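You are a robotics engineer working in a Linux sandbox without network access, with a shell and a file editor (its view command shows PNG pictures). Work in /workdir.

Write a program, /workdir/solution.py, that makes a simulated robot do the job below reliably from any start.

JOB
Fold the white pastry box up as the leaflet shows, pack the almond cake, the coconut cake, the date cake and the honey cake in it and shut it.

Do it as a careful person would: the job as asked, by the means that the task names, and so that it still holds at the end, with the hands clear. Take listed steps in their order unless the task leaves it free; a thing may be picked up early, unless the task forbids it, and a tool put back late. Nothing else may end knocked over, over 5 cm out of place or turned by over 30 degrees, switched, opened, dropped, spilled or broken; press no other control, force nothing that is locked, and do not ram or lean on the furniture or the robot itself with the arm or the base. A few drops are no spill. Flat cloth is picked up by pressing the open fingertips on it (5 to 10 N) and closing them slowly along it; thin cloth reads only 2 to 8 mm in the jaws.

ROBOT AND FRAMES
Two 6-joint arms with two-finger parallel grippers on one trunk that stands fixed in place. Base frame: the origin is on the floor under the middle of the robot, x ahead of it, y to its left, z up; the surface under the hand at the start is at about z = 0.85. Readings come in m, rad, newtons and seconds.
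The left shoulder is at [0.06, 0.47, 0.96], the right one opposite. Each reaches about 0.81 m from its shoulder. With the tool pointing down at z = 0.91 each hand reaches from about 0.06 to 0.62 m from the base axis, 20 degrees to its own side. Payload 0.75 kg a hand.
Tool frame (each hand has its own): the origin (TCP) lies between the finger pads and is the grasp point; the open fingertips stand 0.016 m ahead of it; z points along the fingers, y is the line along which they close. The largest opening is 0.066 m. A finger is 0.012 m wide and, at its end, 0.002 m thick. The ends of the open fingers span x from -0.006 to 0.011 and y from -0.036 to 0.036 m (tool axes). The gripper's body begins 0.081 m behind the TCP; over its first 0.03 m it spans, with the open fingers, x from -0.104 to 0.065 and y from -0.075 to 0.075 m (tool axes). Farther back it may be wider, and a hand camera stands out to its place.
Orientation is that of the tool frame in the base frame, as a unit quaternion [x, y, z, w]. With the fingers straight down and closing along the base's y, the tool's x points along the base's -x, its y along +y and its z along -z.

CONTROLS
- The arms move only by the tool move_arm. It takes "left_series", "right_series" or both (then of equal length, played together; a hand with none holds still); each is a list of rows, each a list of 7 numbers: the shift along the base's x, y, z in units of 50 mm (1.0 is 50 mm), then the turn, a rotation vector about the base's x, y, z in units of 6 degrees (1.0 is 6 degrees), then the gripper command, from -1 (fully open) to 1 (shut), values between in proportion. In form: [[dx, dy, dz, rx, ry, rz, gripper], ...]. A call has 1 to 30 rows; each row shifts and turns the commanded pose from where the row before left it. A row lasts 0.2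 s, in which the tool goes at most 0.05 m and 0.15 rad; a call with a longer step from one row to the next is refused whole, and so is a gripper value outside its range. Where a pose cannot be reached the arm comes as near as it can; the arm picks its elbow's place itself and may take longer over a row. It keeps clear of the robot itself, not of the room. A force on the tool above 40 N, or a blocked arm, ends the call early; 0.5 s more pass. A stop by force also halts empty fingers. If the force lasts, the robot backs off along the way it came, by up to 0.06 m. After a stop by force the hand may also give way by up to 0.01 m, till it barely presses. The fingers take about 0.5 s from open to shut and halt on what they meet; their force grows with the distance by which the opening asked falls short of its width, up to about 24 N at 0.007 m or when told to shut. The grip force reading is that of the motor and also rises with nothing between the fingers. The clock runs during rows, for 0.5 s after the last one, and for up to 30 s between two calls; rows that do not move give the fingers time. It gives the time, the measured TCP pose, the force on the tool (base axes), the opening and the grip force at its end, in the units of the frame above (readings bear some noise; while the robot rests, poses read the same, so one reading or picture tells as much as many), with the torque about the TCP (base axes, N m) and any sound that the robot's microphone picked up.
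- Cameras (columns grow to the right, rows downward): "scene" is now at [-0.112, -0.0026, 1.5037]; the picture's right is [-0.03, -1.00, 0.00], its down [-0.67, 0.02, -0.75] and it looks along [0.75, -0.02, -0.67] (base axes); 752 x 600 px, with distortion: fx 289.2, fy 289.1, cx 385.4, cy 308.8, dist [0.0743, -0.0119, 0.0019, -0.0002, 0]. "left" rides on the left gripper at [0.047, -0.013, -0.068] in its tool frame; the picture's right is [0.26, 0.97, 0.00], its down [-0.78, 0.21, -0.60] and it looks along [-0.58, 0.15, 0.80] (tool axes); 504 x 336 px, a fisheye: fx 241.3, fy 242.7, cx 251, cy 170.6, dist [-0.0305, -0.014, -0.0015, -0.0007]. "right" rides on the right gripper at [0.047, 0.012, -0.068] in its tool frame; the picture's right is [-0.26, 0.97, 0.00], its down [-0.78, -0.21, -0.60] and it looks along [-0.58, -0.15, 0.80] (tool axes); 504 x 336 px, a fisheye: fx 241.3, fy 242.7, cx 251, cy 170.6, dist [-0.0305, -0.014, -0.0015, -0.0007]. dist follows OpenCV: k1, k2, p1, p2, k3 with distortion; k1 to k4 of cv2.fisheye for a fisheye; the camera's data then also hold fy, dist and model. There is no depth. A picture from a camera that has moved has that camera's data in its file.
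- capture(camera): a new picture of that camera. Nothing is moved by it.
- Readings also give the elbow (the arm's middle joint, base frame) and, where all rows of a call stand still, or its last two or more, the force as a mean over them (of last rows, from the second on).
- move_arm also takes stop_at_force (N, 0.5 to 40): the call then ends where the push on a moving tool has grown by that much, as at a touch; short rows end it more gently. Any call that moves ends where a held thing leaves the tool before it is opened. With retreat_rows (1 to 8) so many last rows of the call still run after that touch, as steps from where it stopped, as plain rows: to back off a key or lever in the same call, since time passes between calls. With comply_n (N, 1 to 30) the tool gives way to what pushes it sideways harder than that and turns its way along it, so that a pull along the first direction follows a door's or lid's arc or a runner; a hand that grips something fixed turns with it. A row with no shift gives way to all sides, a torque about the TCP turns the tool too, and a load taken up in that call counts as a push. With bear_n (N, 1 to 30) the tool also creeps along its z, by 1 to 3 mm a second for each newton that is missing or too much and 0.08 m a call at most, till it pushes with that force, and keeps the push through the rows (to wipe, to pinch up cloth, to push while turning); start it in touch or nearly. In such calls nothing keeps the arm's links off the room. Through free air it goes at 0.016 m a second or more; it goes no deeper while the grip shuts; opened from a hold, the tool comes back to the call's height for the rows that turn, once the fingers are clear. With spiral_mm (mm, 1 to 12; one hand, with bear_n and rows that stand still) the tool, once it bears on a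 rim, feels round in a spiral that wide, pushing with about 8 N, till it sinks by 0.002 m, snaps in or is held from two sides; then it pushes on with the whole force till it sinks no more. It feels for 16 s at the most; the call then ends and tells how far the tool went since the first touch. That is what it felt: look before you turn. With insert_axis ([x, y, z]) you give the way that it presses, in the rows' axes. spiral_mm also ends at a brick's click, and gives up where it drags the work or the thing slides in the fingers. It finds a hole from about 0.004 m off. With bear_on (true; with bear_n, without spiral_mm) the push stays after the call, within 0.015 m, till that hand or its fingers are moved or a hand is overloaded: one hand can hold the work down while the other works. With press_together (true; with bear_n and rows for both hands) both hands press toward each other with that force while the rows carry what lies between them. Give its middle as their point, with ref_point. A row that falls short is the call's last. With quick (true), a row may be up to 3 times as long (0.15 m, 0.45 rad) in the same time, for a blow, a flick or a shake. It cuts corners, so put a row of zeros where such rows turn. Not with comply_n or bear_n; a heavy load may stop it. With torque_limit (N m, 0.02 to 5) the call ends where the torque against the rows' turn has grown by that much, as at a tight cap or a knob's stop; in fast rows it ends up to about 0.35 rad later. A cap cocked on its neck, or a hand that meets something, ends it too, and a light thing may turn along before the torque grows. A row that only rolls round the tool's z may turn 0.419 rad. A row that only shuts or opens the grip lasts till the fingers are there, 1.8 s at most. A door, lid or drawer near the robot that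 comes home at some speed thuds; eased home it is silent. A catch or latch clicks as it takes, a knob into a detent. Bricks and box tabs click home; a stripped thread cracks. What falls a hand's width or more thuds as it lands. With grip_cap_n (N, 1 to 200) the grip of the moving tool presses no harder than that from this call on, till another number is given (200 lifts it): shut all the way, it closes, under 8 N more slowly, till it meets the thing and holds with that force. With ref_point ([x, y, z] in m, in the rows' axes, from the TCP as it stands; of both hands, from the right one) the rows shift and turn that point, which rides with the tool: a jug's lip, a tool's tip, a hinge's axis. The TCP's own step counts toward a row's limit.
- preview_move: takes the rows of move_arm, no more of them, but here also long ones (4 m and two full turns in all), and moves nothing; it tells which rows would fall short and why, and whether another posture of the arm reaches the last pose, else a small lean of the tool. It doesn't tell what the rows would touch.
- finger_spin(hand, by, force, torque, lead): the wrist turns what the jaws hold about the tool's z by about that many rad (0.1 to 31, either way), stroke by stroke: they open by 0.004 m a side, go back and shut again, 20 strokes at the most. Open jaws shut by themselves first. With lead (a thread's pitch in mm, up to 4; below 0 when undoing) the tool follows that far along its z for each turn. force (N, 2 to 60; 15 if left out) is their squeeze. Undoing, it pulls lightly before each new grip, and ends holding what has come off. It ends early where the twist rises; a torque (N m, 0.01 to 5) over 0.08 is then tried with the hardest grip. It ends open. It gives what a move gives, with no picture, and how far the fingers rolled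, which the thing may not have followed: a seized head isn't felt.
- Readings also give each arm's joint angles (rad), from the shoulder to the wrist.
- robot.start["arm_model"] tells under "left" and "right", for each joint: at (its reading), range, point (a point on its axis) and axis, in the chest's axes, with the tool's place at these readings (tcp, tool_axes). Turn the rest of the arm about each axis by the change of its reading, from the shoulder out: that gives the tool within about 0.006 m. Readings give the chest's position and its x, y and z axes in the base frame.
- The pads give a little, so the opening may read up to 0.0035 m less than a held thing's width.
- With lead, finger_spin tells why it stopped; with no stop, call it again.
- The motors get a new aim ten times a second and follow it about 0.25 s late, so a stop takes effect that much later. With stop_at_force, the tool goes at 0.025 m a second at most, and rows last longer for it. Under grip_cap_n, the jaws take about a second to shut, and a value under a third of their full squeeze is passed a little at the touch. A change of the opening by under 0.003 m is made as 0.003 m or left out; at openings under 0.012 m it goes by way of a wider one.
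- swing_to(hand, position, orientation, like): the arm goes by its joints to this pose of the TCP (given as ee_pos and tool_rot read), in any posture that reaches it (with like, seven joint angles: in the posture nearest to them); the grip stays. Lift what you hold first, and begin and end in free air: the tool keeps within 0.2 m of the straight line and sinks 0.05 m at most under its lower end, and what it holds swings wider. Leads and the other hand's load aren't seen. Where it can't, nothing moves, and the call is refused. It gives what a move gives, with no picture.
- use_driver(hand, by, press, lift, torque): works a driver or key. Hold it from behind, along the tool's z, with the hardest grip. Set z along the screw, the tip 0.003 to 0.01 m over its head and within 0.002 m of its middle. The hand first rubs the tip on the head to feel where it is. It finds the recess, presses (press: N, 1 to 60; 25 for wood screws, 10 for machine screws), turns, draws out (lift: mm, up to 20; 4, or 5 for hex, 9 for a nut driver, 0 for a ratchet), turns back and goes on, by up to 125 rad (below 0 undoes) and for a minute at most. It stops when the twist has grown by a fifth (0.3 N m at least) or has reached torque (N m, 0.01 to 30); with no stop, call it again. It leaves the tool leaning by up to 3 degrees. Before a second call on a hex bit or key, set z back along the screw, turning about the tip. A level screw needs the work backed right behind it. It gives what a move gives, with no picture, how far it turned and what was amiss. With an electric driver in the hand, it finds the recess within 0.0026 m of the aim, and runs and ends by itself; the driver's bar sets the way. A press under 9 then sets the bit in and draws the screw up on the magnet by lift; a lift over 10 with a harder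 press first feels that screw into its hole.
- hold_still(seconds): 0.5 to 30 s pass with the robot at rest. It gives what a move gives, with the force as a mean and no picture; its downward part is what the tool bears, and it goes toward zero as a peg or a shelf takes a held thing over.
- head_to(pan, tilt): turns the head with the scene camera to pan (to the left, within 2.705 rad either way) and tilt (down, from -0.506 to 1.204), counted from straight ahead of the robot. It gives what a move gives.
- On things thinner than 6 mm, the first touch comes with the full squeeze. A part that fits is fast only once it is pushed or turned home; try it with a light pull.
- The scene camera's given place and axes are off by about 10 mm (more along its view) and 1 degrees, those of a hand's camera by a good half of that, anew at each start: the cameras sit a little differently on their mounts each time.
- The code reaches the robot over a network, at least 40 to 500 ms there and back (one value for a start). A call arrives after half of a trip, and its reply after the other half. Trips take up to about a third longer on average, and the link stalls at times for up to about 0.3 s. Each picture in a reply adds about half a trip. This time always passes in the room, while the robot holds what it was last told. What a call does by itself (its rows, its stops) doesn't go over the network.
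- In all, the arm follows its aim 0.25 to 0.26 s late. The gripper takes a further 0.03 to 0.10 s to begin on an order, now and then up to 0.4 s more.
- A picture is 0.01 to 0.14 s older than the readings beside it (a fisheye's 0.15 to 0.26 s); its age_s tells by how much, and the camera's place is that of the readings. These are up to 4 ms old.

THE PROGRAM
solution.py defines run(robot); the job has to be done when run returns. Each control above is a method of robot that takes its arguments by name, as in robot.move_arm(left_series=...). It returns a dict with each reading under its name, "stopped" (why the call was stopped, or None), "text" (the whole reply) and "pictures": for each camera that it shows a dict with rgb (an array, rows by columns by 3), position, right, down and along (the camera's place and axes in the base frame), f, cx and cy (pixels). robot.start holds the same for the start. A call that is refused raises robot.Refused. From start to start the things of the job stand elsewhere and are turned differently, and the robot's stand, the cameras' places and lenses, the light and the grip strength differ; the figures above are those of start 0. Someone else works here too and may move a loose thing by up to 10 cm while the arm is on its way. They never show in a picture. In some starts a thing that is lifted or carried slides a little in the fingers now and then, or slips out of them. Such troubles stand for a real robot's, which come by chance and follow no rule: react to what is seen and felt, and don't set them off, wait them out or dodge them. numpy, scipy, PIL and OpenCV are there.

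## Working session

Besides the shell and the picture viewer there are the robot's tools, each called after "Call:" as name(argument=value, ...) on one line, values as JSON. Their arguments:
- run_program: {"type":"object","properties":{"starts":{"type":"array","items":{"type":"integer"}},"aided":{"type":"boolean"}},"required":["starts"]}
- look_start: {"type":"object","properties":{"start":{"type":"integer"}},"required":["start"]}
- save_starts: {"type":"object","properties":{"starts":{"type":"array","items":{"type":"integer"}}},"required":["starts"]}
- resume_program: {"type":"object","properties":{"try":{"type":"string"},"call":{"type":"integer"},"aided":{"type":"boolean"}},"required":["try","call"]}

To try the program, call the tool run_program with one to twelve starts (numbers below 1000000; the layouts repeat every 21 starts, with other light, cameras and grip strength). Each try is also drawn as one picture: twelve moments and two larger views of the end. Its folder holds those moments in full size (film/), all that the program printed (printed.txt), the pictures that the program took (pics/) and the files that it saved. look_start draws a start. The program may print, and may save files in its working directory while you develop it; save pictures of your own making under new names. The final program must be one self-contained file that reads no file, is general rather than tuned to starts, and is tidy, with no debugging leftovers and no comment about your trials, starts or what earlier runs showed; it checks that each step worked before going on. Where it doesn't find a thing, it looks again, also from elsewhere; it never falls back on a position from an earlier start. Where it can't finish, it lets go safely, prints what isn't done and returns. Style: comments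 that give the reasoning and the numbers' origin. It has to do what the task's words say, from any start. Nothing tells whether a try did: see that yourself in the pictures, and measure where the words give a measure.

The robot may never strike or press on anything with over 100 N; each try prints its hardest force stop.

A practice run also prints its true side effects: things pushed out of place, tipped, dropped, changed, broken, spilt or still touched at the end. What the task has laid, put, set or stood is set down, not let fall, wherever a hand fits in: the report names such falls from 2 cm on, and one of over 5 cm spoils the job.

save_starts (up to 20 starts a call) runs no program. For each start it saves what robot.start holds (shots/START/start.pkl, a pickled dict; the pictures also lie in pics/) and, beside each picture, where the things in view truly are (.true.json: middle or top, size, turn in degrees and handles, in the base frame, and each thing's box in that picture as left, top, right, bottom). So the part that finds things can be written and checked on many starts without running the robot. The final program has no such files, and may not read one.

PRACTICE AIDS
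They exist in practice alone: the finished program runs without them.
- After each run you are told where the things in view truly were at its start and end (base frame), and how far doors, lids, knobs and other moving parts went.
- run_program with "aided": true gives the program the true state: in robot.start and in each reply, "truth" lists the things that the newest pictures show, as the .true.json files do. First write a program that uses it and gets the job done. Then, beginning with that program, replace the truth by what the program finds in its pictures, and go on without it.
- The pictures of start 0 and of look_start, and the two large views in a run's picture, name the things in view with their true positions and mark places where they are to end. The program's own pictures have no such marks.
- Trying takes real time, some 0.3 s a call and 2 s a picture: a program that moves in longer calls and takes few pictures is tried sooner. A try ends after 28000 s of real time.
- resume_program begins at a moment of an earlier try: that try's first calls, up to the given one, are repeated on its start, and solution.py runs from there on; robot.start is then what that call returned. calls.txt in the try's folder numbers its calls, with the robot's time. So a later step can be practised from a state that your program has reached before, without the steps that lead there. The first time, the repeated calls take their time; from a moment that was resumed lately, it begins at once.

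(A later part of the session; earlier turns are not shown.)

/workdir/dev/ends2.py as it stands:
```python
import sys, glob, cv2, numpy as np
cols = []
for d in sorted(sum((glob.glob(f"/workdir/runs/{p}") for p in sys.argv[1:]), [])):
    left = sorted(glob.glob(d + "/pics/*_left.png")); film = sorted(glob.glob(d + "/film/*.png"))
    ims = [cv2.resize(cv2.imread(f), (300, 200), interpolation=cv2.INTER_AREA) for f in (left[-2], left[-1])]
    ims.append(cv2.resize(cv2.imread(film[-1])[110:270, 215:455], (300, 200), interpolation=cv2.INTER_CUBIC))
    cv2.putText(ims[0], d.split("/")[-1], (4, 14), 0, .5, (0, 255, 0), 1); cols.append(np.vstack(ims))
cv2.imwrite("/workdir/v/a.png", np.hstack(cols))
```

Call:
run_program(starts=[111], aided=true)

```text
start 111: the program ran to its end; ended at 501 s after 263 calls; force stops 0; side effects: none; picture: runs/088_start111/film.png
truly, at the start (base frame, m): white pastry box middle [0.364, 0.218, 0.851], turned -98.0 degrees; almond cake middle [0.342, -0.038, 0.864], turned -154.0 degrees; white pastry box inside top [0.366, 0.218, 0.853], turned -98.0 degrees; coconut cake middle [0.314, -0.117, 0.864], turned 116.0 degrees; date cake middle [0.421, -0.065, 0.863], turned 116.0 degrees; honey cake middle [0.394, -0.145, 0.863], turned -154.0 degrees; white pastry box right front ear middle [0.247, 0.125, 0.851], turned to -0.0 degrees (shut 90.0, open 0.0); white pastry box right side middle [0.348, 0.11, 0.851], turned to 0.0 degrees (shut 90.0, open 0.0); white pastry box front wall middle [0.266, 0.232, 0.851], turned to -0.0 degrees (shut 90.0, open 0.0); white pastry box wall top middle [0.24, 0.236, 0.851], turned to -0.0 degrees (shut 90.0, open 0.0); cake salver middle [0.368, -0.091, 0.853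], turned 161.0 degrees; white pastry box inner wall middle [0.215, 0.24, 0.851], turned to -0.0 degrees (shut 90.0, open 0.0); white pastry box right back ear middle [0.445, 0.095, 0.851], turned to 0.0 degrees (shut 90.0, open 0.0); white pastry box back wall middle [0.462, 0.203, 0.851], turned to -0.0 degrees (shut 90.0, open 0.0); white pastry box left front ear middle [0.279, 0.341, 0.851], turned to 0.0 degrees (shut 90.0, open 0.0); white pastry box left side middle [0.38, 0.326, 0.851], turned to 0.0 degrees (shut 90.0, open 0.0)
truly, at the end (base frame, m): white pastry box middle [0.324, 0.107, 0.851], turned -92.0 degrees; white pastry box inside top [0.326, 0.107, 0.853], turned -92.0 degrees; white pastry box wall top middle [0.251, 0.109, 0.897], turned to 86.4 degrees (shut 90.0, open 0.0); white pastry box lid flap middle [0.259, 0.108, 0.878], turned to 86.5 degrees (shut 90.0, open 0.0); white pastry box front wall middle [0.247, 0.109, 0.874], turned to 89.4 degrees (shut 90.0, open 0.0); white pastry box inner wall middle [0.255, 0.109, 0.875], turned to 92.7 degrees (shut 90.0, open 0.0); white pastry box lid middle [0.331, 0.106, 0.896], turned to 93.1 degrees (shut 90.0, open 0.0); white pastry box left side middle [0.327, 0.193, 0.874], turned to 89.7 degrees (shut 90.0, open 0.0); cake salver middle [0.377, -0.088, 0.853], turned 166.0 degrees; white pastry box right lid wing middle [0.326, 0.027, 0.879], turned to 97.8 degrees (shut 90.0, open 0.0); white pastry box right side middle [0.322, 0.02, 0.874], turned to 90.4 degrees (shut 90.0, open 0.0); white pastry box back wall middle [0.402, 0.105, 0.874], turned to 87.2 degrees (shut 90.0, open 0.0); orange half middle [0.595, -0.275, 0.868], turned 83.0 degrees; orange half middle [0.593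, -0.359, 0.868], turned 85.0 degrees; orange half middle [0.68, -0.275, 0.868], turned 88.0 degrees; orange middle [0.551, -0.451, 0.886]
truly, parts that move: white pastry box right front ear turns from 90 (shut) to 0 (open) degrees: -0 at the start, -78.9 to 172 on the way, 89.6 at the end; white pastry box right side turns from 90 (shut) to 0 (open) degrees: 0 at the start, 0 to 161.2 on the way, 90.4 at the end; white pastry box front wall turns from 90 (shut) to 0 (open) degrees: -0 at the start, -0 to 90.7 on the way, 89.4 at the end; white pastry box wall top turns from 90 (shut) to 0 (open) degrees: -0 at the start, -0 to 88.4 on the way, 86.4 at the end; white pastry box inner wall turns from 90 (shut) to 0 (open) degrees: -0 at the start, -0 to 133.3 on the way, 92.7 at the end; white pastry box right back ear turns from 90 (shut) to 0 (open) degrees: 0 at the start, -78.9 to 172 on the way, 89.4 at the end; white pastry box back wall turns from 90 (shut) to 0 (open) degrees: -0 at the start, -2.1 to 90.5 on the way, 87.2 at the end; white pastry box left front ear turns from 90 (shut) to 0 (open) degrees: 0 at the start, -78.8 to 172 on the way, 89.6 at the end
done
```

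```bash
cd /workdir && grep -nE "salver|view_table|drag_blank|view_side|STOP|TROUBLE" runs/088_start111/out.txt | cut -c1-200 | head -60
```

```text
5:  salver 0.75 cake err 4,-1
6:[4 7s] view_table:1101 R 347,5,150 off 4,2,0 F -5,3,1 op 68.3 |   
7:  salver 0.73 cake err 3,-2
8:[6 9s] slide_salver:1130 R 311,46,2 off 3,-4,-2 F 0,1,5 op 0.0 |   
9:[7 11s] slide_salver:1131 R 392,56,3 off 1,-4,-1 F -6,3,2 op 0.0 | alm=334,-97,864 cak=364,-150,853 coc=313,-178,864 dat=416,-118,863 hon=395,-200,863  
10:[8 12s] slide_salver:1133 R 393,54,46 off 1,-2,2 F 1,0,-4 op 0.0 | coc=313,-179,864 dat=415,-118,863  
11:[9 14s] view_table:1101 R 429,9,152 off 0,1,2 F 0,-1,-3 op 68.3 |   
12:  salver 0.71 cake err 3,-1
13:[11 16s] drag_blank:1197 L -18,-2,34 off 2,1,2 F 1,2,2 op 0.0 R 413,24,94 off 0,0,4 F -1,1,2 op 68.3 |   
14:[12 20s] drag_blank:1198 L 95,19,87 off -3,0,-1 F 0,0,-3 op 0.0 | box=379,82,-89 ls=1  
16:[14 21s] drag_blank:1197 L -21,-3,34 off -1,-3,1 F 0,1,3 op 0.0 R 237,-51,92 off -3,-3,2 F 4,-4,-1 op 68.3 |   
17:[15 25s] drag_blank:1198 L -38,-6,88 off -1,0,0 F 0,0,-3 op 0.0 | box=373,98,-90  
20:[18 29s] view_side:1277 L -126,-101,76 off -1,-1,1 F 4,3,0 op 40.4 |   
32:[30 52s] view_side:1277 L -126,-101,75 off -1,-1,0 F 3,4,0 op 39.7 | ls=90  
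35:[33 58s] view_table:1101 R 276,-57,150 off 1,-2,0 F -4,4,1 op 68.3 | box=370,91,-90  
36:  salver 0.72 cake err 5,1
37:[35 60s] slide_salver:1130 R 242,-6,2 off 0,-5,-2 F 3,-2,13 op 0.0 | dat=416,-118,863  
38:[36 62s] slide_salver:1131 R 275,-4,3 off -4,-3,-1 F -6,3,4 op 0.0 | alm=335,-123,864 cak=366,-176,853 coc=316,-205,864 dat=416,-143,863 hon=397,-225,863  
39:[37 63s] slide_salver:1133 R 274,-4,42 off -2,0,-2 F 1,0,-3 op 0.0 |   
40:[38 65s] view_table:1101 R 310,-56,148 off 3,-1,-2 F -1,0,-3 op 68.0 |   
41:  salver 0.74 cake err 2,1
42:[40 68s] view_side:1277 R 124,-100,78 off -1,0,3 F 6,-3,-1 op 40.1 |   
54:[52 91s] view_side:1277 R 125,-101,73 off 0,-1,-2 F -7,4,0 op 39.7 | rs=90  
60:[58 107s] view_side:1277 R 122,-102,74 off -3,-2,-1 F -7,4,0 op 39.7 | rbe=90  
64:[62 113s] view_side:1277 R 120,-102,73 off -5,-2,-2 F -7,4,0 op 40.4 |   
74:[72 132s] view_side:1277 L -125,-101,76 off 0,-1,1 F 3,3,-1 op 40.4 | lfe=90  
78:[76 138s] view_side:1277 L -124,-100,75 off 1,0,0 F 3,3,0 op 40.4 |   
189:[188 352s] view_table:1101 R 311,-16,150 off 6,1,0 F 0,0,-3 op 68.3 |   
190:  salver 0.70 cake err 7,3
191:[190 354s] view_table:1101 R 303,-8,141 off 2,0,1 F 3,-4,-2 op 68.3 |   
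207:[203 381s] view_table:1101 R 301,-10,140 off -2,-3,0 F -4,5,0 op 68.3 |   
222:[216 408s] view_table:1101 R 303,-7,137 off 1,-1,-3 F -4,5,1 op 68.0 |   
236:[229 435s] view_table:1101 R 302,-9,140 off -1,-3,0 F -4,4,1 op 68.0 |   
264:[256 492s] view_table:1101 R 313,-3,148 off 1,-2,-2 F -3,4,1 op 68.0 |   
265:  salver 0.65 cake err 9,2
266:[258 494s] slide_salver:1130 R 281,50,3 off -1,-4,-1 F 3,-1,15 op 0.0 |   
267:[259 496s] slide_salver:1131 R 192,59,2 off 5,1,-2 F 7,-3,7 op 0.0 | cak=377,-88,853  
268:[260 498s] slide_salver:1133 R 193,58,41 off 1,-1,-3 F 0,0,-3 op 0.0 |   
269:[261 499s] view_table:1101 R 222,4,147 off 0,-2,-3 F 0,0,-3 op 68.0 |   
270:  salver 0.64 cake err 7,1
```

```bash
cd /workdir && cat dev/p[0-9]_*.py > solution.py && python3 -m py_compile solution.py && cp solution.py keep/prod_089.py && diff keep/prod_084.py solution.py | grep -c '^[<>]'; awk '{ if (length($0) > m) m = length($0) } END { print m }' solution.py; sed -n 1,32p solution.py
```

```text
29
129
"""Folds the pastry box as its leaflet shows, packs the four cakes in it and shuts it.

The arms are soft and read their pose some millimetres and degrees wrong, so all moves are planned in
the box's own frame. A model of the blank is fitted to the hand cameras' pictures, which keeps one
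estimate of the box, its flaps and the arms' and cameras' errors up to date. Each fold is checked by
sight, by the jaws' opening or by the tabs' click, and done again if it did not hold.
"""
import contextlib
import re
from operator import attrgetter, itemgetter

import cv2
import numpy as np
from scipy.ndimage import gaussian_filter1d, map_coordinates
from scipy.spatial.transform import Rotation

DEG = np.pi / 180
X, Y, Z = np.eye(3)
HANDS = ("left", "right")
TABLE = 0.85


# ---------------------------------------------------------------- rigid motions

def unit(v):
    v = np.asarray(v, float)
    return v / np.linalg.norm(v, axis=-1, keepdims=True)


def turn(rotvec):
    return cv2.Rodrigues(np.asarray(rotvec, float))[0]
```

Call:
run_program(starts=[132,116,117,118,119,120])

```text
start 132: the program ran to its end; ended at 508 s after 255 calls; force stops 0; side effects: none; picture: runs/089_start132/film.png
truly, at the start (base frame, m): white pastry box middle [0.364, 0.218, 0.851], turned -98.0 degrees; almond cake middle [0.342, -0.038, 0.864], turned -154.0 degrees; white pastry box inside top [0.365, 0.218, 0.853], turned -98.0 degrees; coconut cake middle [0.314, -0.117, 0.864], turned 116.0 degrees; date cake middle [0.421, -0.065, 0.863], turned 116.0 degrees; honey cake middle [0.394, -0.145, 0.863], turned -154.0 degrees; cake salver middle [0.368, -0.091, 0.853], turned 161.0 degrees; white pastry box right front ear middle [0.247, 0.125, 0.851], turned to -0.0 degrees (shut 90.0, open 0.0); white pastry box right side middle [0.348, 0.11, 0.851], turned to 0.0 degrees (shut 90.0, open 0.0); white pastry box front wall middle [0.266, 0.232, 0.851], turned to -0.0 degrees (shut 90.0, open 0.0); white pastry box wall top middle [0.24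, 0.236, 0.851], turned to -0.0 degrees (shut 90.0, open 0.0); white pastry box inner wall middle [0.215, 0.24, 0.851], turned to -0.0 degrees (shut 90.0, open 0.0); white pastry box right back ear middle [0.445, 0.096, 0.851], turned to 0.0 degrees (shut 90.0, open 0.0); white pastry box left front ear middle [0.279, 0.341, 0.851], turned to 0.0 degrees (shut 90.0, open 0.0); white pastry box back wall middle [0.462, 0.203, 0.851], turned to -0.0 degrees (shut 90.0, open 0.0); white pastry box left side middle [0.38, 0.326, 0.851], turned to 0.0 degrees (shut 90.0, open 0.0)
truly, at the end (base frame, m): white pastry box middle [0.324, 0.111, 0.851], turned -94.0 degrees; white pastry box inside top [0.326, 0.111, 0.853], turned -94.0 degrees; white pastry box wall top middle [0.251, 0.116, 0.897], turned to 87.0 degrees (shut 90.0, open 0.0); white pastry box lid flap middle [0.259, 0.115, 0.877], turned to 86.6 degrees (shut 90.0, open 0.0); white pastry box front wall middle [0.248, 0.116, 0.874], turned to 89.3 degrees (shut 90.0, open 0.0); white pastry box inner wall middle [0.255, 0.116, 0.875], turned to 92.1 degrees (shut 90.0, open 0.0); white pastry box lid middle [0.331, 0.11, 0.896], turned to 93.0 degrees (shut 90.0, open 0.0); cake salver middle [0.373, -0.084, 0.853], turned 161.0 degrees; white pastry box left side middle [0.33, 0.197, 0.874], turned to 89.2 degrees (shut 90.0, open 0.0); white pastry box right side middle [0.318, 0.025, 0.874], turned to 90.4 degrees (shut 90.0, open 0.0); white pastry box right lid wing middle [0.323, 0.031, 0.879], turned to 97.7 degrees (shut 90.0, open 0.0); white pastry box back wall middle [0.402, 0.105, 0.874], turned to 87.3 degrees (shut 90.0, open 0.0); orange half middle [0.595, -0.275, 0.868], turned 84.0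 degrees; orange half middle [0.593, -0.359, 0.868], turned 85.0 degrees; orange middle [0.551, -0.45, 0.886]; orange half middle [0.68, -0.274, 0.868], turned 88.0 degrees
truly, parts that move: white pastry box right front ear turns from 90 (shut) to 0 (open) degrees: -0 at the start, -78.9 to 172 on the way, 89.6 at the end; white pastry box right side turns from 90 (shut) to 0 (open) degrees: 0 at the start, 0 to 161.2 on the way, 90.4 at the end; white pastry box front wall turns from 90 (shut) to 0 (open) degrees: -0 at the start, -0 to 90.7 on the way, 89.3 at the end; white pastry box wall top turns from 90 (shut) to 0 (open) degrees: -0 at the start, -0 to 89.1 on the way, 87 at the end; white pastry box inner wall turns from 90 (shut) to 0 (open) degrees: -0 at the start, -0 to 132.4 on the way, 92.1 at the end; white pastry box right back ear turns from 90 (shut) to 0 (open) degrees: 0 at the start, -78.9 to 172.1 on the way, 89.4 at the end; white pastry box left front ear turns from 90 (shut) to 0 (open) degrees: 0 at the start, -78.9 to 172 on the way, 89.6 at the end; white pastry box back wall turns from 90 (shut) to 0 (open) degrees: -0 at the start, -2.1 to 90.5 on the way, 87.3 at the end
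The box is folded, packed and shut.

start 116: the program ran to its end; ended at 538 s after 262 calls; force stops 1, the hardest at 40 N; side effects: none; picture: runs/089_start116/film.png
truly, at the start (base frame, m): white pastry box middle [0.357, 0.258, 0.851], turned -94.0 degrees; almond cake middle [0.414, -0.108, 0.864], turned 33.0 degrees; white pastry box inside top [0.359, 0.258, 0.853], turned -94.0 degrees; coconut cake middle [0.431, -0.026, 0.864], turned -57.0 degrees; date cake middle [0.332, -0.091, 0.863], turned -57.0 degrees; honey cake middle [0.349, -0.009, 0.863], turned 33.0 degrees; cake salver middle [0.381, -0.058, 0.853], turned -12.0 degrees; white pastry box right front ear middle [0.248, 0.157, 0.851], turned to -0.0 degrees (shut 90.0, open 0.0); white pastry box right side middle [0.349, 0.149, 0.851], turned to 0.0 degrees (shut 90.0, open 0.0); white pastry box front wall middle [0.258, 0.266, 0.851], turned to -0.0 degrees (shut 90.0, open 0.0); white pastry box wall top middle [0.232, 0.268, 0.851], turned to -0.0 degrees (shut 90.0, open 0.0); white pastry box inner wall middle [0.207, 0.27, 0.851], turned to -0.0 degrees (shut 90.0, open 0.0); white pastry box right back ear middle [0.447, 0.142, 0.851], turned to 0.0 degrees (shut 90.0, open 0.0); white pastry box back wall middle [0.456, 0.251, 0.851], turned to -0.0 degrees (shut 90.0, open 0.0); white pastry box left front ear middle [0.264, 0.375, 0.851], turned to -0.0 degrees (shut 90.0, open 0.0); white pastry box left side middle [0.366, 0.367, 0.851], turned to 0.0 degrees (shut 90.0, open 0.0)
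truly, at the end (base frame, m): white pastry box middle [0.325, 0.135, 0.851], turned -91.0 degrees; white pastry box inside top [0.327, 0.135, 0.853], turned -91.0 degrees; white pastry box wall top middle [0.252, 0.136, 0.897], turned to 87.5 degrees (shut 90.0, open 0.0); white pastry box front wall middle [0.249, 0.136, 0.874], turned to 89.3 degrees (shut 90.0, open 0.0); white pastry box lid flap middle [0.26, 0.135, 0.876], turned to 86.0 degrees (shut 90.0, open 0.0); white pastry box inner wall middle [0.256, 0.136, 0.875], turned to 91.6 degrees (shut 90.0, open 0.0); white pastry box lid middle [0.332, 0.134, 0.895], turned to 93.6 degrees (shut 90.0, open 0.0); white pastry box left side middle [0.327, 0.221, 0.874], turned to 89.6 degrees (shut 90.0, open 0.0); cake salver middle [0.387, -0.056, 0.853], turned -10.0 degrees; white pastry box right side middle [0.324, 0.048, 0.874], turned to 90.6 degrees (shut 90.0, open 0.0); white pastry box right lid wing middle [0.329, 0.055, 0.878], turned to 97.9 degrees (shut 90.0, open 0.0); white pastry box back wall middle [0.403, 0.134, 0.874], turned to 87.3 degrees (shut 90.0, open 0.0); orange half middle [0.595, -0.225, 0.868], turned 83.0 degrees; orange half middle [0.593, -0.309, 0.868], turned 85.0 degrees; orange middle [0.551, -0.401, 0.886]; orange half middle [0.68, -0.225, 0.868], turned 88.0 degrees
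truly, parts that move: white pastry box right front ear turns from 90 (shut) to 0 (open) degrees: -0 at the start, -78.1 to 172 on the way, 89.6 at the end; white pastry box right side turns from 90 (shut) to 0 (open) degrees: 0 at the start, 0 to 160.7 on the way, 90.6 at the end; white pastry box front wall turns from 90 (shut) to 0 (open) degrees: -0 at the start, -0 to 90.6 on the way, 89.3 at the end; white pastry box wall top turns from 90 (shut) to 0 (open) degrees: -0 at the start, -0 to 89.3 on the way, 87.5 at the end; white pastry box inner wall turns from 90 (shut) to 0 (open) degrees: -0 at the start, -0 to 132.4 on the way, 91.6 at the end; white pastry box right back ear turns from 90 (shut) to 0 (open) degrees: 0 at the start, -78.1 to 172.1 on the way, 89.4 at the end; white pastry box back wall turns from 90 (shut) to 0 (open) degrees: -0 at the start, -2.4 to 90.5 on the way, 87.3 at the end; white pastry box left front ear turns from 90 (shut) to 0 (open) degrees: -0 at the start, -76.1 to 172 on the way, 89.6 at the end
The box is folded, packed and shut.

start 117: the program ran to its end; ended at 516 s after 247 calls; force stops 0; side effects: none; picture: runs/089_start117/film.png
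truly, at the start (base frame, m): white pastry box middle [0.387, 0.11, 0.851], turned -121.0 degrees; almond cake middle [0.361, -0.277, 0.864], turned -12.0 degrees; white pastry box inside top [0.388, 0.109, 0.853], turned -121.0 degrees; coconut cake middle [0.431, -0.231, 0.864], turned -102.0 degrees; date cake middle [0.315, -0.207, 0.863], turned -102.0 degrees; honey cake middle [0.385, -0.161, 0.863], turned -12.0 degrees; white pastry box right front ear middle [0.243, 0.069, 0.851], turned to -0.0 degrees (shut 90.0, open 0.0); cake salver middle [0.373, -0.219, 0.853], turned -57.0 degrees; white pastry box right side middle [0.33, 0.016, 0.851], turned to 0.0 degrees (shut 90.0, open 0.0); white pastry box front wall middle [0.302, 0.161, 0.851], turned to -0.0 degrees (shut 90.0, open 0.0); white pastry box wall top middle [0.28, 0.175, 0.851], turned to 0.0 degrees (shut 90.0, open 0.0); white pastry box inner wall middle [0.258, 0.188, 0.851], turned to 0.0 degrees (shut 90.0, open 0.0); white pastry box right back ear middle [0.415, -0.035, 0.851], turned to 0.0 degrees (shut 90.0, open 0.0); white pastry box back wall middle [0.472, 0.058, 0.851], turned to -0.0 degrees (shut 90.0, open 0.0); white pastry box left front ear middle [0.356, 0.256, 0.851], turned to -0.0 degrees (shut 90.0, open 0.0); white pastry box left side middle [0.443, 0.203, 0.851], turned to 0.0 degrees (shut 90.0, open 0.0)
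truly, at the end (base frame, m): white pastry box inside top [0.321, 0.054, 0.853], turned -89.0 degrees; white pastry box wall top middle [0.246, 0.053, 0.897], turned to 88.6 degrees (shut 90.0, open 0.0); white pastry box lid flap middle [0.254, 0.053, 0.878], turned to 86.8 degrees (shut 90.0, open 0.0); white pastry box front wall middle [0.243, 0.052, 0.874], turned to 89.3 degrees (shut 90.0, open 0.0); white pastry box inner wall middle [0.25, 0.053, 0.875], turned to 90.5 degrees (shut 90.0, open 0.0); white pastry box lid middle [0.327, 0.054, 0.896], turned to 92.7 degrees (shut 90.0, open 0.0); white pastry box left side middle [0.318, 0.141, 0.874], turned to 89.7 degrees (shut 90.0, open 0.0); white pastry box right lid wing middle [0.326, -0.025, 0.88], turned to 98.1 degrees (shut 90.0, open 0.0); white pastry box right side middle [0.321, -0.032, 0.874], turned to 90.5 degrees (shut 90.0, open 0.0); cake salver middle [0.373, -0.219, 0.853], turned -57.0 degrees; white pastry box back wall middle [0.397, 0.056, 0.874], turned to 87.2 degrees (shut 90.0, open 0.0); orange half middle [0.595, -0.375, 0.868], turned 83.0 degrees; orange half middle [0.68, -0.375, 0.868], turned 88.0 degrees; orange half middle [0.593, -0.459, 0.868], turned 85.0 degrees
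truly, parts that move: white pastry box right front ear turns from 90 (shut) to 0 (open) degrees: -0 at the start, -78.9 to 172 on the way, 89.6 at the end; white pastry box right side turns from 90 (shut) to 0 (open) degrees: 0 at the start, 0 to 161.5 on the way, 90.5 at the end; white pastry box front wall turns from 90 (shut) to 0 (open) degrees: -0 at the start, -0 to 90.7 on the way, 89.3 at the end; white pastry box wall top turns from 90 (shut) to 0 (open) degrees: 0 at the start, 0 to 90.6 on the way, 88.6 at the end; white pastry box inner wall turns from 90 (shut) to 0 (open) degrees: 0 at the start, 0 to 132.5 on the way, 90.5 at the end; white pastry box right back ear turns from 90 (shut) to 0 (open) degrees: 0 at the start, -78.8 to 172 on the way, 89.5 at the end; white pastry box back wall turns from 90 (shut) to 0 (open) degrees: -0 at the start, -2.2 to 90.5 on the way, 87.2 at the end; white pastry box left front ear turns from 90 (shut) to 0 (open) degrees: -0 at the start, -78.9 to 172 on the way, 89.6 at the end
The box is folded, packed and shut.

start 118: the program ran to its end; ended at 543 s after 247 calls; force stops 0; side effects: none; picture: runs/089_start118/film.png
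truly, at the start (base frame, m): white pastry box middle [0.351, 0.066, 0.851], turned -109.0 degrees; almond cake middle [0.397, -0.317, 0.864], turned 16.0 degrees; white pastry box inside top [0.353, 0.066, 0.853], turned -109.0 degrees; coconut cake middle [0.438, -0.244, 0.864], turned -74.0 degrees; date cake middle [0.324, -0.276, 0.863], turned -74.0 degrees; honey cake middle [0.364, -0.203, 0.863], turned 16.0 degrees; white pastry box front wall middle [0.257, 0.099, 0.851], turned to -0.0 degrees (shut 90.0, open 0.0); white pastry box right front ear middle [0.219, -0.003, 0.851], turned to -0.0 degrees (shut 90.0, open 0.0); white pastry box right side middle [0.315, -0.037, 0.851], turned to 0.0 degrees (shut 90.0, open 0.0); white pastry box wall top middle [0.233, 0.107, 0.851], turned to -0.0 degrees (shut 90.0, open 0.0); white pastry box inner wall middle [0.209, 0.116, 0.851], turned to -0.0 degrees (shut 90.0, open 0.0); cake salver middle [0.381, -0.26, 0.853], turned -29.0 degrees; white pastry box back wall middle [0.445, 0.034, 0.851], turned to -0.0 degrees (shut 90.0, open 0.0); white pastry box left front ear middle [0.291, 0.203, 0.851], turned to 0.0 degrees (shut 90.0, open 0.0); white pastry box left side middle [0.387, 0.169, 0.851], turned to 0.0 degrees (shut 90.0, open 0.0); white pastry box right back ear middle [0.408, -0.069, 0.851], turned to 0.0 degrees (shut 90.0, open 0.0)
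truly, at the end (base frame, m): white pastry box inside top [0.318, 0.042, 0.853], turned -91.0 degrees; white pastry box wall top middle [0.243, 0.043, 0.897], turned to 90.5 degrees (shut 90.0, open 0.0); white pastry box front wall middle [0.24, 0.044, 0.874], turned to 89.4 degrees (shut 90.0, open 0.0); white pastry box inner wall middle [0.247, 0.043, 0.874], turned to 88.6 degrees (shut 90.0, open 0.0); white pastry box lid flap middle [0.251, 0.043, 0.874], turned to 85.2 degrees (shut 90.0, open 0.0); white pastry box lid middle [0.323, 0.042, 0.894], turned to 94.4 degrees (shut 90.0, open 0.0); white pastry box left side middle [0.318, 0.129, 0.874], turned to 89.6 degrees (shut 90.0, open 0.0); white pastry box right lid wing middle [0.32, -0.037, 0.877], turned to 98.0 degrees (shut 90.0, open 0.0); white pastry box right side middle [0.315, -0.044, 0.874], turned to 90.6 degrees (shut 90.0, open 0.0); white pastry box back wall middle [0.394, 0.041, 0.874], turned to 87.3 degrees (shut 90.0, open 0.0); cake salver middle [0.381, -0.26, 0.853], turned -29.0 degrees; orange half middle [0.595, -0.425, 0.868], turned 83.0 degrees; orange half middle [0.68, -0.425, 0.868], turned 88.0 degrees
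truly, parts that move: white pastry box front wall turns from 90 (shut) to 0 (open) degrees: -0 at the start, -0 to 90.6 on the way, 89.4 at the end; white pastry box right front ear turns from 90 (shut) to 0 (open) degrees: -0 at the start, -78.9 to 172 on the way, 89.6 at the end; white pastry box right side turns from 90 (shut) to 0 (open) degrees: 0 at the start, 0 to 161.4 on the way, 90.6 at the end; white pastry box wall top turns from 90 (shut) to 0 (open) degrees: -0 at the start, -0 to 91.8 on the way, 90.5 at the end; white pastry box inner wall turns from 90 (shut) to 0 (open) degrees: -0 at the start, -0 to 131.9 on the way, 88.6 at the end; white pastry box back wall turns from 90 (shut) to 0 (open) degrees: -0 at the start, -3.6 to 90.6 on the way, 87.3 at the end; white pastry box left front ear turns from 90 (shut) to 0 (open) degrees: 0 at the start, -78.6 to 172 on the way, 89.6 at the end; white pastry box left side turns from 90 (shut) to 0 (open) degrees: 0 at the start, 0 to 160.9 on the way, 89.6 at the end
The box is folded, packed and shut.

start 119: the program ran to its end; ended at 578 s after 254 calls; force stops 0; side effects: none; picture: runs/089_start119/film.png
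truly, at the start (base frame, m): white pastry box middle [0.435, 0.169, 0.851], turned -82.0 degrees; almond cake middle [0.428, -0.105, 0.864], turned 106.0 degrees; white pastry box inside top [0.437, 0.169, 0.853], turned -82.0 degrees; coconut cake middle [0.355, -0.064, 0.864], turned 16.0 degrees; date cake middle [0.388, -0.178, 0.863], turned 16.0 degrees; honey cake middle [0.314, -0.138, 0.863], turned 106.0 degrees; cake salver middle [0.371, -0.121, 0.853], turned 61.0 degrees; white pastry box inner wall middle [0.286, 0.147, 0.851], turned to 0.0 degrees (shut 90.0, open 0.0); white pastry box wall top middle [0.311, 0.151, 0.851], turned to 0.0 degrees (shut 90.0, open 0.0); white pastry box front wall middle [0.337, 0.155, 0.851], turned to -0.0 degrees (shut 90.0, open 0.0); white pastry box right front ear middle [0.35, 0.046, 0.851], turned to -0.0 degrees (shut 90.0, open 0.0); white pastry box left front ear middle [0.318, 0.262, 0.851], turned to -0.0 degrees (shut 90.0, open 0.0); white pastry box right side middle [0.451, 0.061, 0.851], turned to 0.0 degrees (shut 90.0, open 0.0); white pastry box left side middle [0.419, 0.277, 0.851], turned to 0.0 degrees (shut 90.0, open 0.0); white pastry box back wall middle [0.533, 0.183, 0.851], turned to -0.0 degrees (shut 90.0, open 0.0); white pastry box right back ear middle [0.548, 0.076, 0.851], turned to 0.0 degrees (shut 90.0, open 0.0)
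truly, at the end (base frame, m): white pastry box middle [0.322, 0.107, 0.851], turned -91.0 degrees; white pastry box inside top [0.324, 0.107, 0.853], turned -91.0 degrees; white pastry box wall top middle [0.248, 0.109, 0.897], turned to 86.7 degrees (shut 90.0, open 0.0); white pastry box lid flap middle [0.257, 0.109, 0.88], turned to 87.3 degrees (shut 90.0, open 0.0); white pastry box front wall middle [0.245, 0.109, 0.874], turned to 89.4 degrees (shut 90.0, open 0.0); white pastry box inner wall middle [0.252, 0.109, 0.875], turned to 92.4 degrees (shut 90.0, open 0.0); white pastry box lid middle [0.329, 0.107, 0.897], turned to 92.1 degrees (shut 90.0, open 0.0); cake salver middle [0.377, -0.113, 0.853], turned 63.0 degrees; white pastry box left side middle [0.323, 0.194, 0.874], turned to 89.5 degrees (shut 90.0, open 0.0); white pastry box right lid wing middle [0.325, 0.028, 0.88], turned to 98.5 degrees (shut 90.0, open 0.0); white pastry box right side middle [0.32, 0.021, 0.874], turned to 90.7 degrees (shut 90.0, open 0.0); white pastry box back wall middle [0.4, 0.106, 0.874], turned to 87.2 degrees (shut 90.0, open 0.0); orange half middle [0.595, -0.325, 0.868], turned 83.0 degrees; orange half middle [0.593, -0.409, 0.868], turned 85.0 degrees; orange half middle [0.68, -0.325, 0.868], turned 88.0 degrees
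truly, parts that move: white pastry box inner wall turns from 90 (shut) to 0 (open) degrees: 0 at the start, 0 to 130.5 on the way, 92.4 at the end; white pastry box wall top turns from 90 (shut) to 0 (open) degrees: 0 at the start, 0 to 88.4 on the way, 86.7 at the end; white pastry box front wall turns from 90 (shut) to 0 (open) degrees: -0 at the start, -0 to 90.6 on the way, 89.4 at the end; white pastry box right front ear turns from 90 (shut) to 0 (open) degrees: -0 at the start, -78.9 to 172 on the way, 89.6 at the end; white pastry box left front ear turns from 90 (shut) to 0 (open) degrees: -0 at the start, -78.9 to 172 on the way, 89.6 at the end; white pastry box right side turns from 90 (shut) to 0 (open) degrees: 0 at the start, 0 to 161.3 on the way, 90.7 at the end; white pastry box left side turns from 90 (shut) to 0 (open) degrees: 0 at the start, 0 to 161.5 on the way, 89.5 at the end; white pastry box back wall turns from 90 (shut) to 0 (open) degrees: -0 at the start, -3.4 to 90.6 on the way, 87.2 at the end
The box is folded, packed and shut.

start 120: the program ran to its end; ended at 516 s after 254 calls; force stops 0; side effects: none; picture: runs/089_start120/film.png
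truly, at the start (base frame, m): white pastry box middle [0.403, 0.186, 0.851], turned -96.0 degrees; almond cake middle [0.338, -0.177, 0.864], turned -34.0 degrees; white pastry box inside top [0.405, 0.186, 0.853], turned -96.0 degrees; coconut cake middle [0.42, -0.162, 0.864], turned -124.0 degrees; date cake middle [0.322, -0.095, 0.863], turned -124.0 degrees; honey cake middle [0.405, -0.079, 0.863], turned -34.0 degrees; cake salver middle [0.371, -0.128, 0.853], turned -79.0 degrees; white pastry box right front ear middle [0.291, 0.088, 0.851], turned to -0.0 degrees (shut 90.0, open 0.0); white pastry box wall top middle [0.279, 0.199, 0.851], turned to -0.0 degrees (shut 90.0, open 0.0); white pastry box front wall middle [0.304, 0.196, 0.851], turned to -0.0 degrees (shut 90.0, open 0.0); white pastry box inner wall middle [0.253, 0.202, 0.851], turned to -0.0 degrees (shut 90.0, open 0.0); white pastry box right side middle [0.392, 0.077, 0.851], turned to 0.0 degrees (shut 90.0, open 0.0); white pastry box left front ear middle [0.313, 0.305, 0.851], turned to -0.0 degrees (shut 90.0, open 0.0); white pastry box right back ear middle [0.49, 0.067, 0.851], turned to 0.0 degrees (shut 90.0, open 0.0); white pastry box back wall middle [0.502, 0.175, 0.851], turned to -0.0 degrees (shut 90.0, open 0.0); white pastry box left side middle [0.414, 0.294, 0.851], turned to 0.0 degrees (shut 90.0, open 0.0)
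truly, at the end (base frame, m): white pastry box middle [0.326, 0.109, 0.851], turned -91.0 degrees; white pastry box inside top [0.327, 0.109, 0.853], turned -91.0 degrees; white pastry box wall top middle [0.252, 0.111, 0.897], turned to 86.4 degrees (shut 90.0, open 0.0); white pastry box front wall middle [0.249, 0.111, 0.874], turned to 89.4 degrees (shut 90.0, open 0.0); white pastry box lid flap middle [0.26, 0.111, 0.876], turned to 85.9 degrees (shut 90.0, open 0.0); white pastry box inner wall middle [0.256, 0.111, 0.875], turned to 92.6 degrees (shut 90.0, open 0.0); white pastry box lid middle [0.333, 0.109, 0.895], turned to 93.7 degrees (shut 90.0, open 0.0); white pastry box left side middle [0.328, 0.196, 0.874], turned to 89.7 degrees (shut 90.0, open 0.0); cake salver middle [0.377, -0.122, 0.853], turned -79.0 degrees; white pastry box right lid wing middle [0.328, 0.03, 0.878], turned to 98.0 degrees (shut 90.0, open 0.0); white pastry box right side middle [0.324, 0.023, 0.874], turned to 90.3 degrees (shut 90.0, open 0.0); white pastry box back wall middle [0.403, 0.108, 0.874], turned to 87.3 degrees (shut 90.0, open 0.0); orange half middle [0.595, -0.325, 0.868], turned 83.0 degrees; orange half middle [0.593, -0.409, 0.868], turned 85.0 degrees; orange half middle [0.68, -0.325, 0.868], turned 88.0 degrees; orange middle [0.551, -0.501, 0.886]
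truly, parts that move: white pastry box right front ear turns from 90 (shut) to 0 (open) degrees: -0 at the start, -77.6 to 172 on the way, 89.6 at the end; white pastry box wall top turns from 90 (shut) to 0 (open) degrees: -0 at the start, -0 to 88.5 on the way, 86.4 at the end; white pastry box front wall turns from 90 (shut) to 0 (open) degrees: -0 at the start, -0 to 90.6 on the way, 89.4 at the end; white pastry box inner wall turns from 90 (shut) to 0 (open) degrees: -0 at the start, -0 to 129.7 on the way, 92.6 at the end; white pastry box right side turns from 90 (shut) to 0 (open) degrees: 0 at the start, 0 to 160.6 on the way, 90.3 at the end; white pastry box left front ear turns from 90 (shut) to 0 (open) degrees: -0 at the start, -78.9 to 172 on the way, 89.6 at the end; white pastry box right back ear turns from 90 (shut) to 0 (open) degrees: 0 at the start, -77.5 to 172 on the way, 89.5 at the end; white pastry box back wall turns from 90 (shut) to 0 (open) degrees: -0 at the start, -2.3 to 90.5 on the way, 87.3 at the end
The box is folded, packed and shut.
```

```bash
cd /workdir && python3 dev/ends2.py '089_*'
```

```text
(no output)
```

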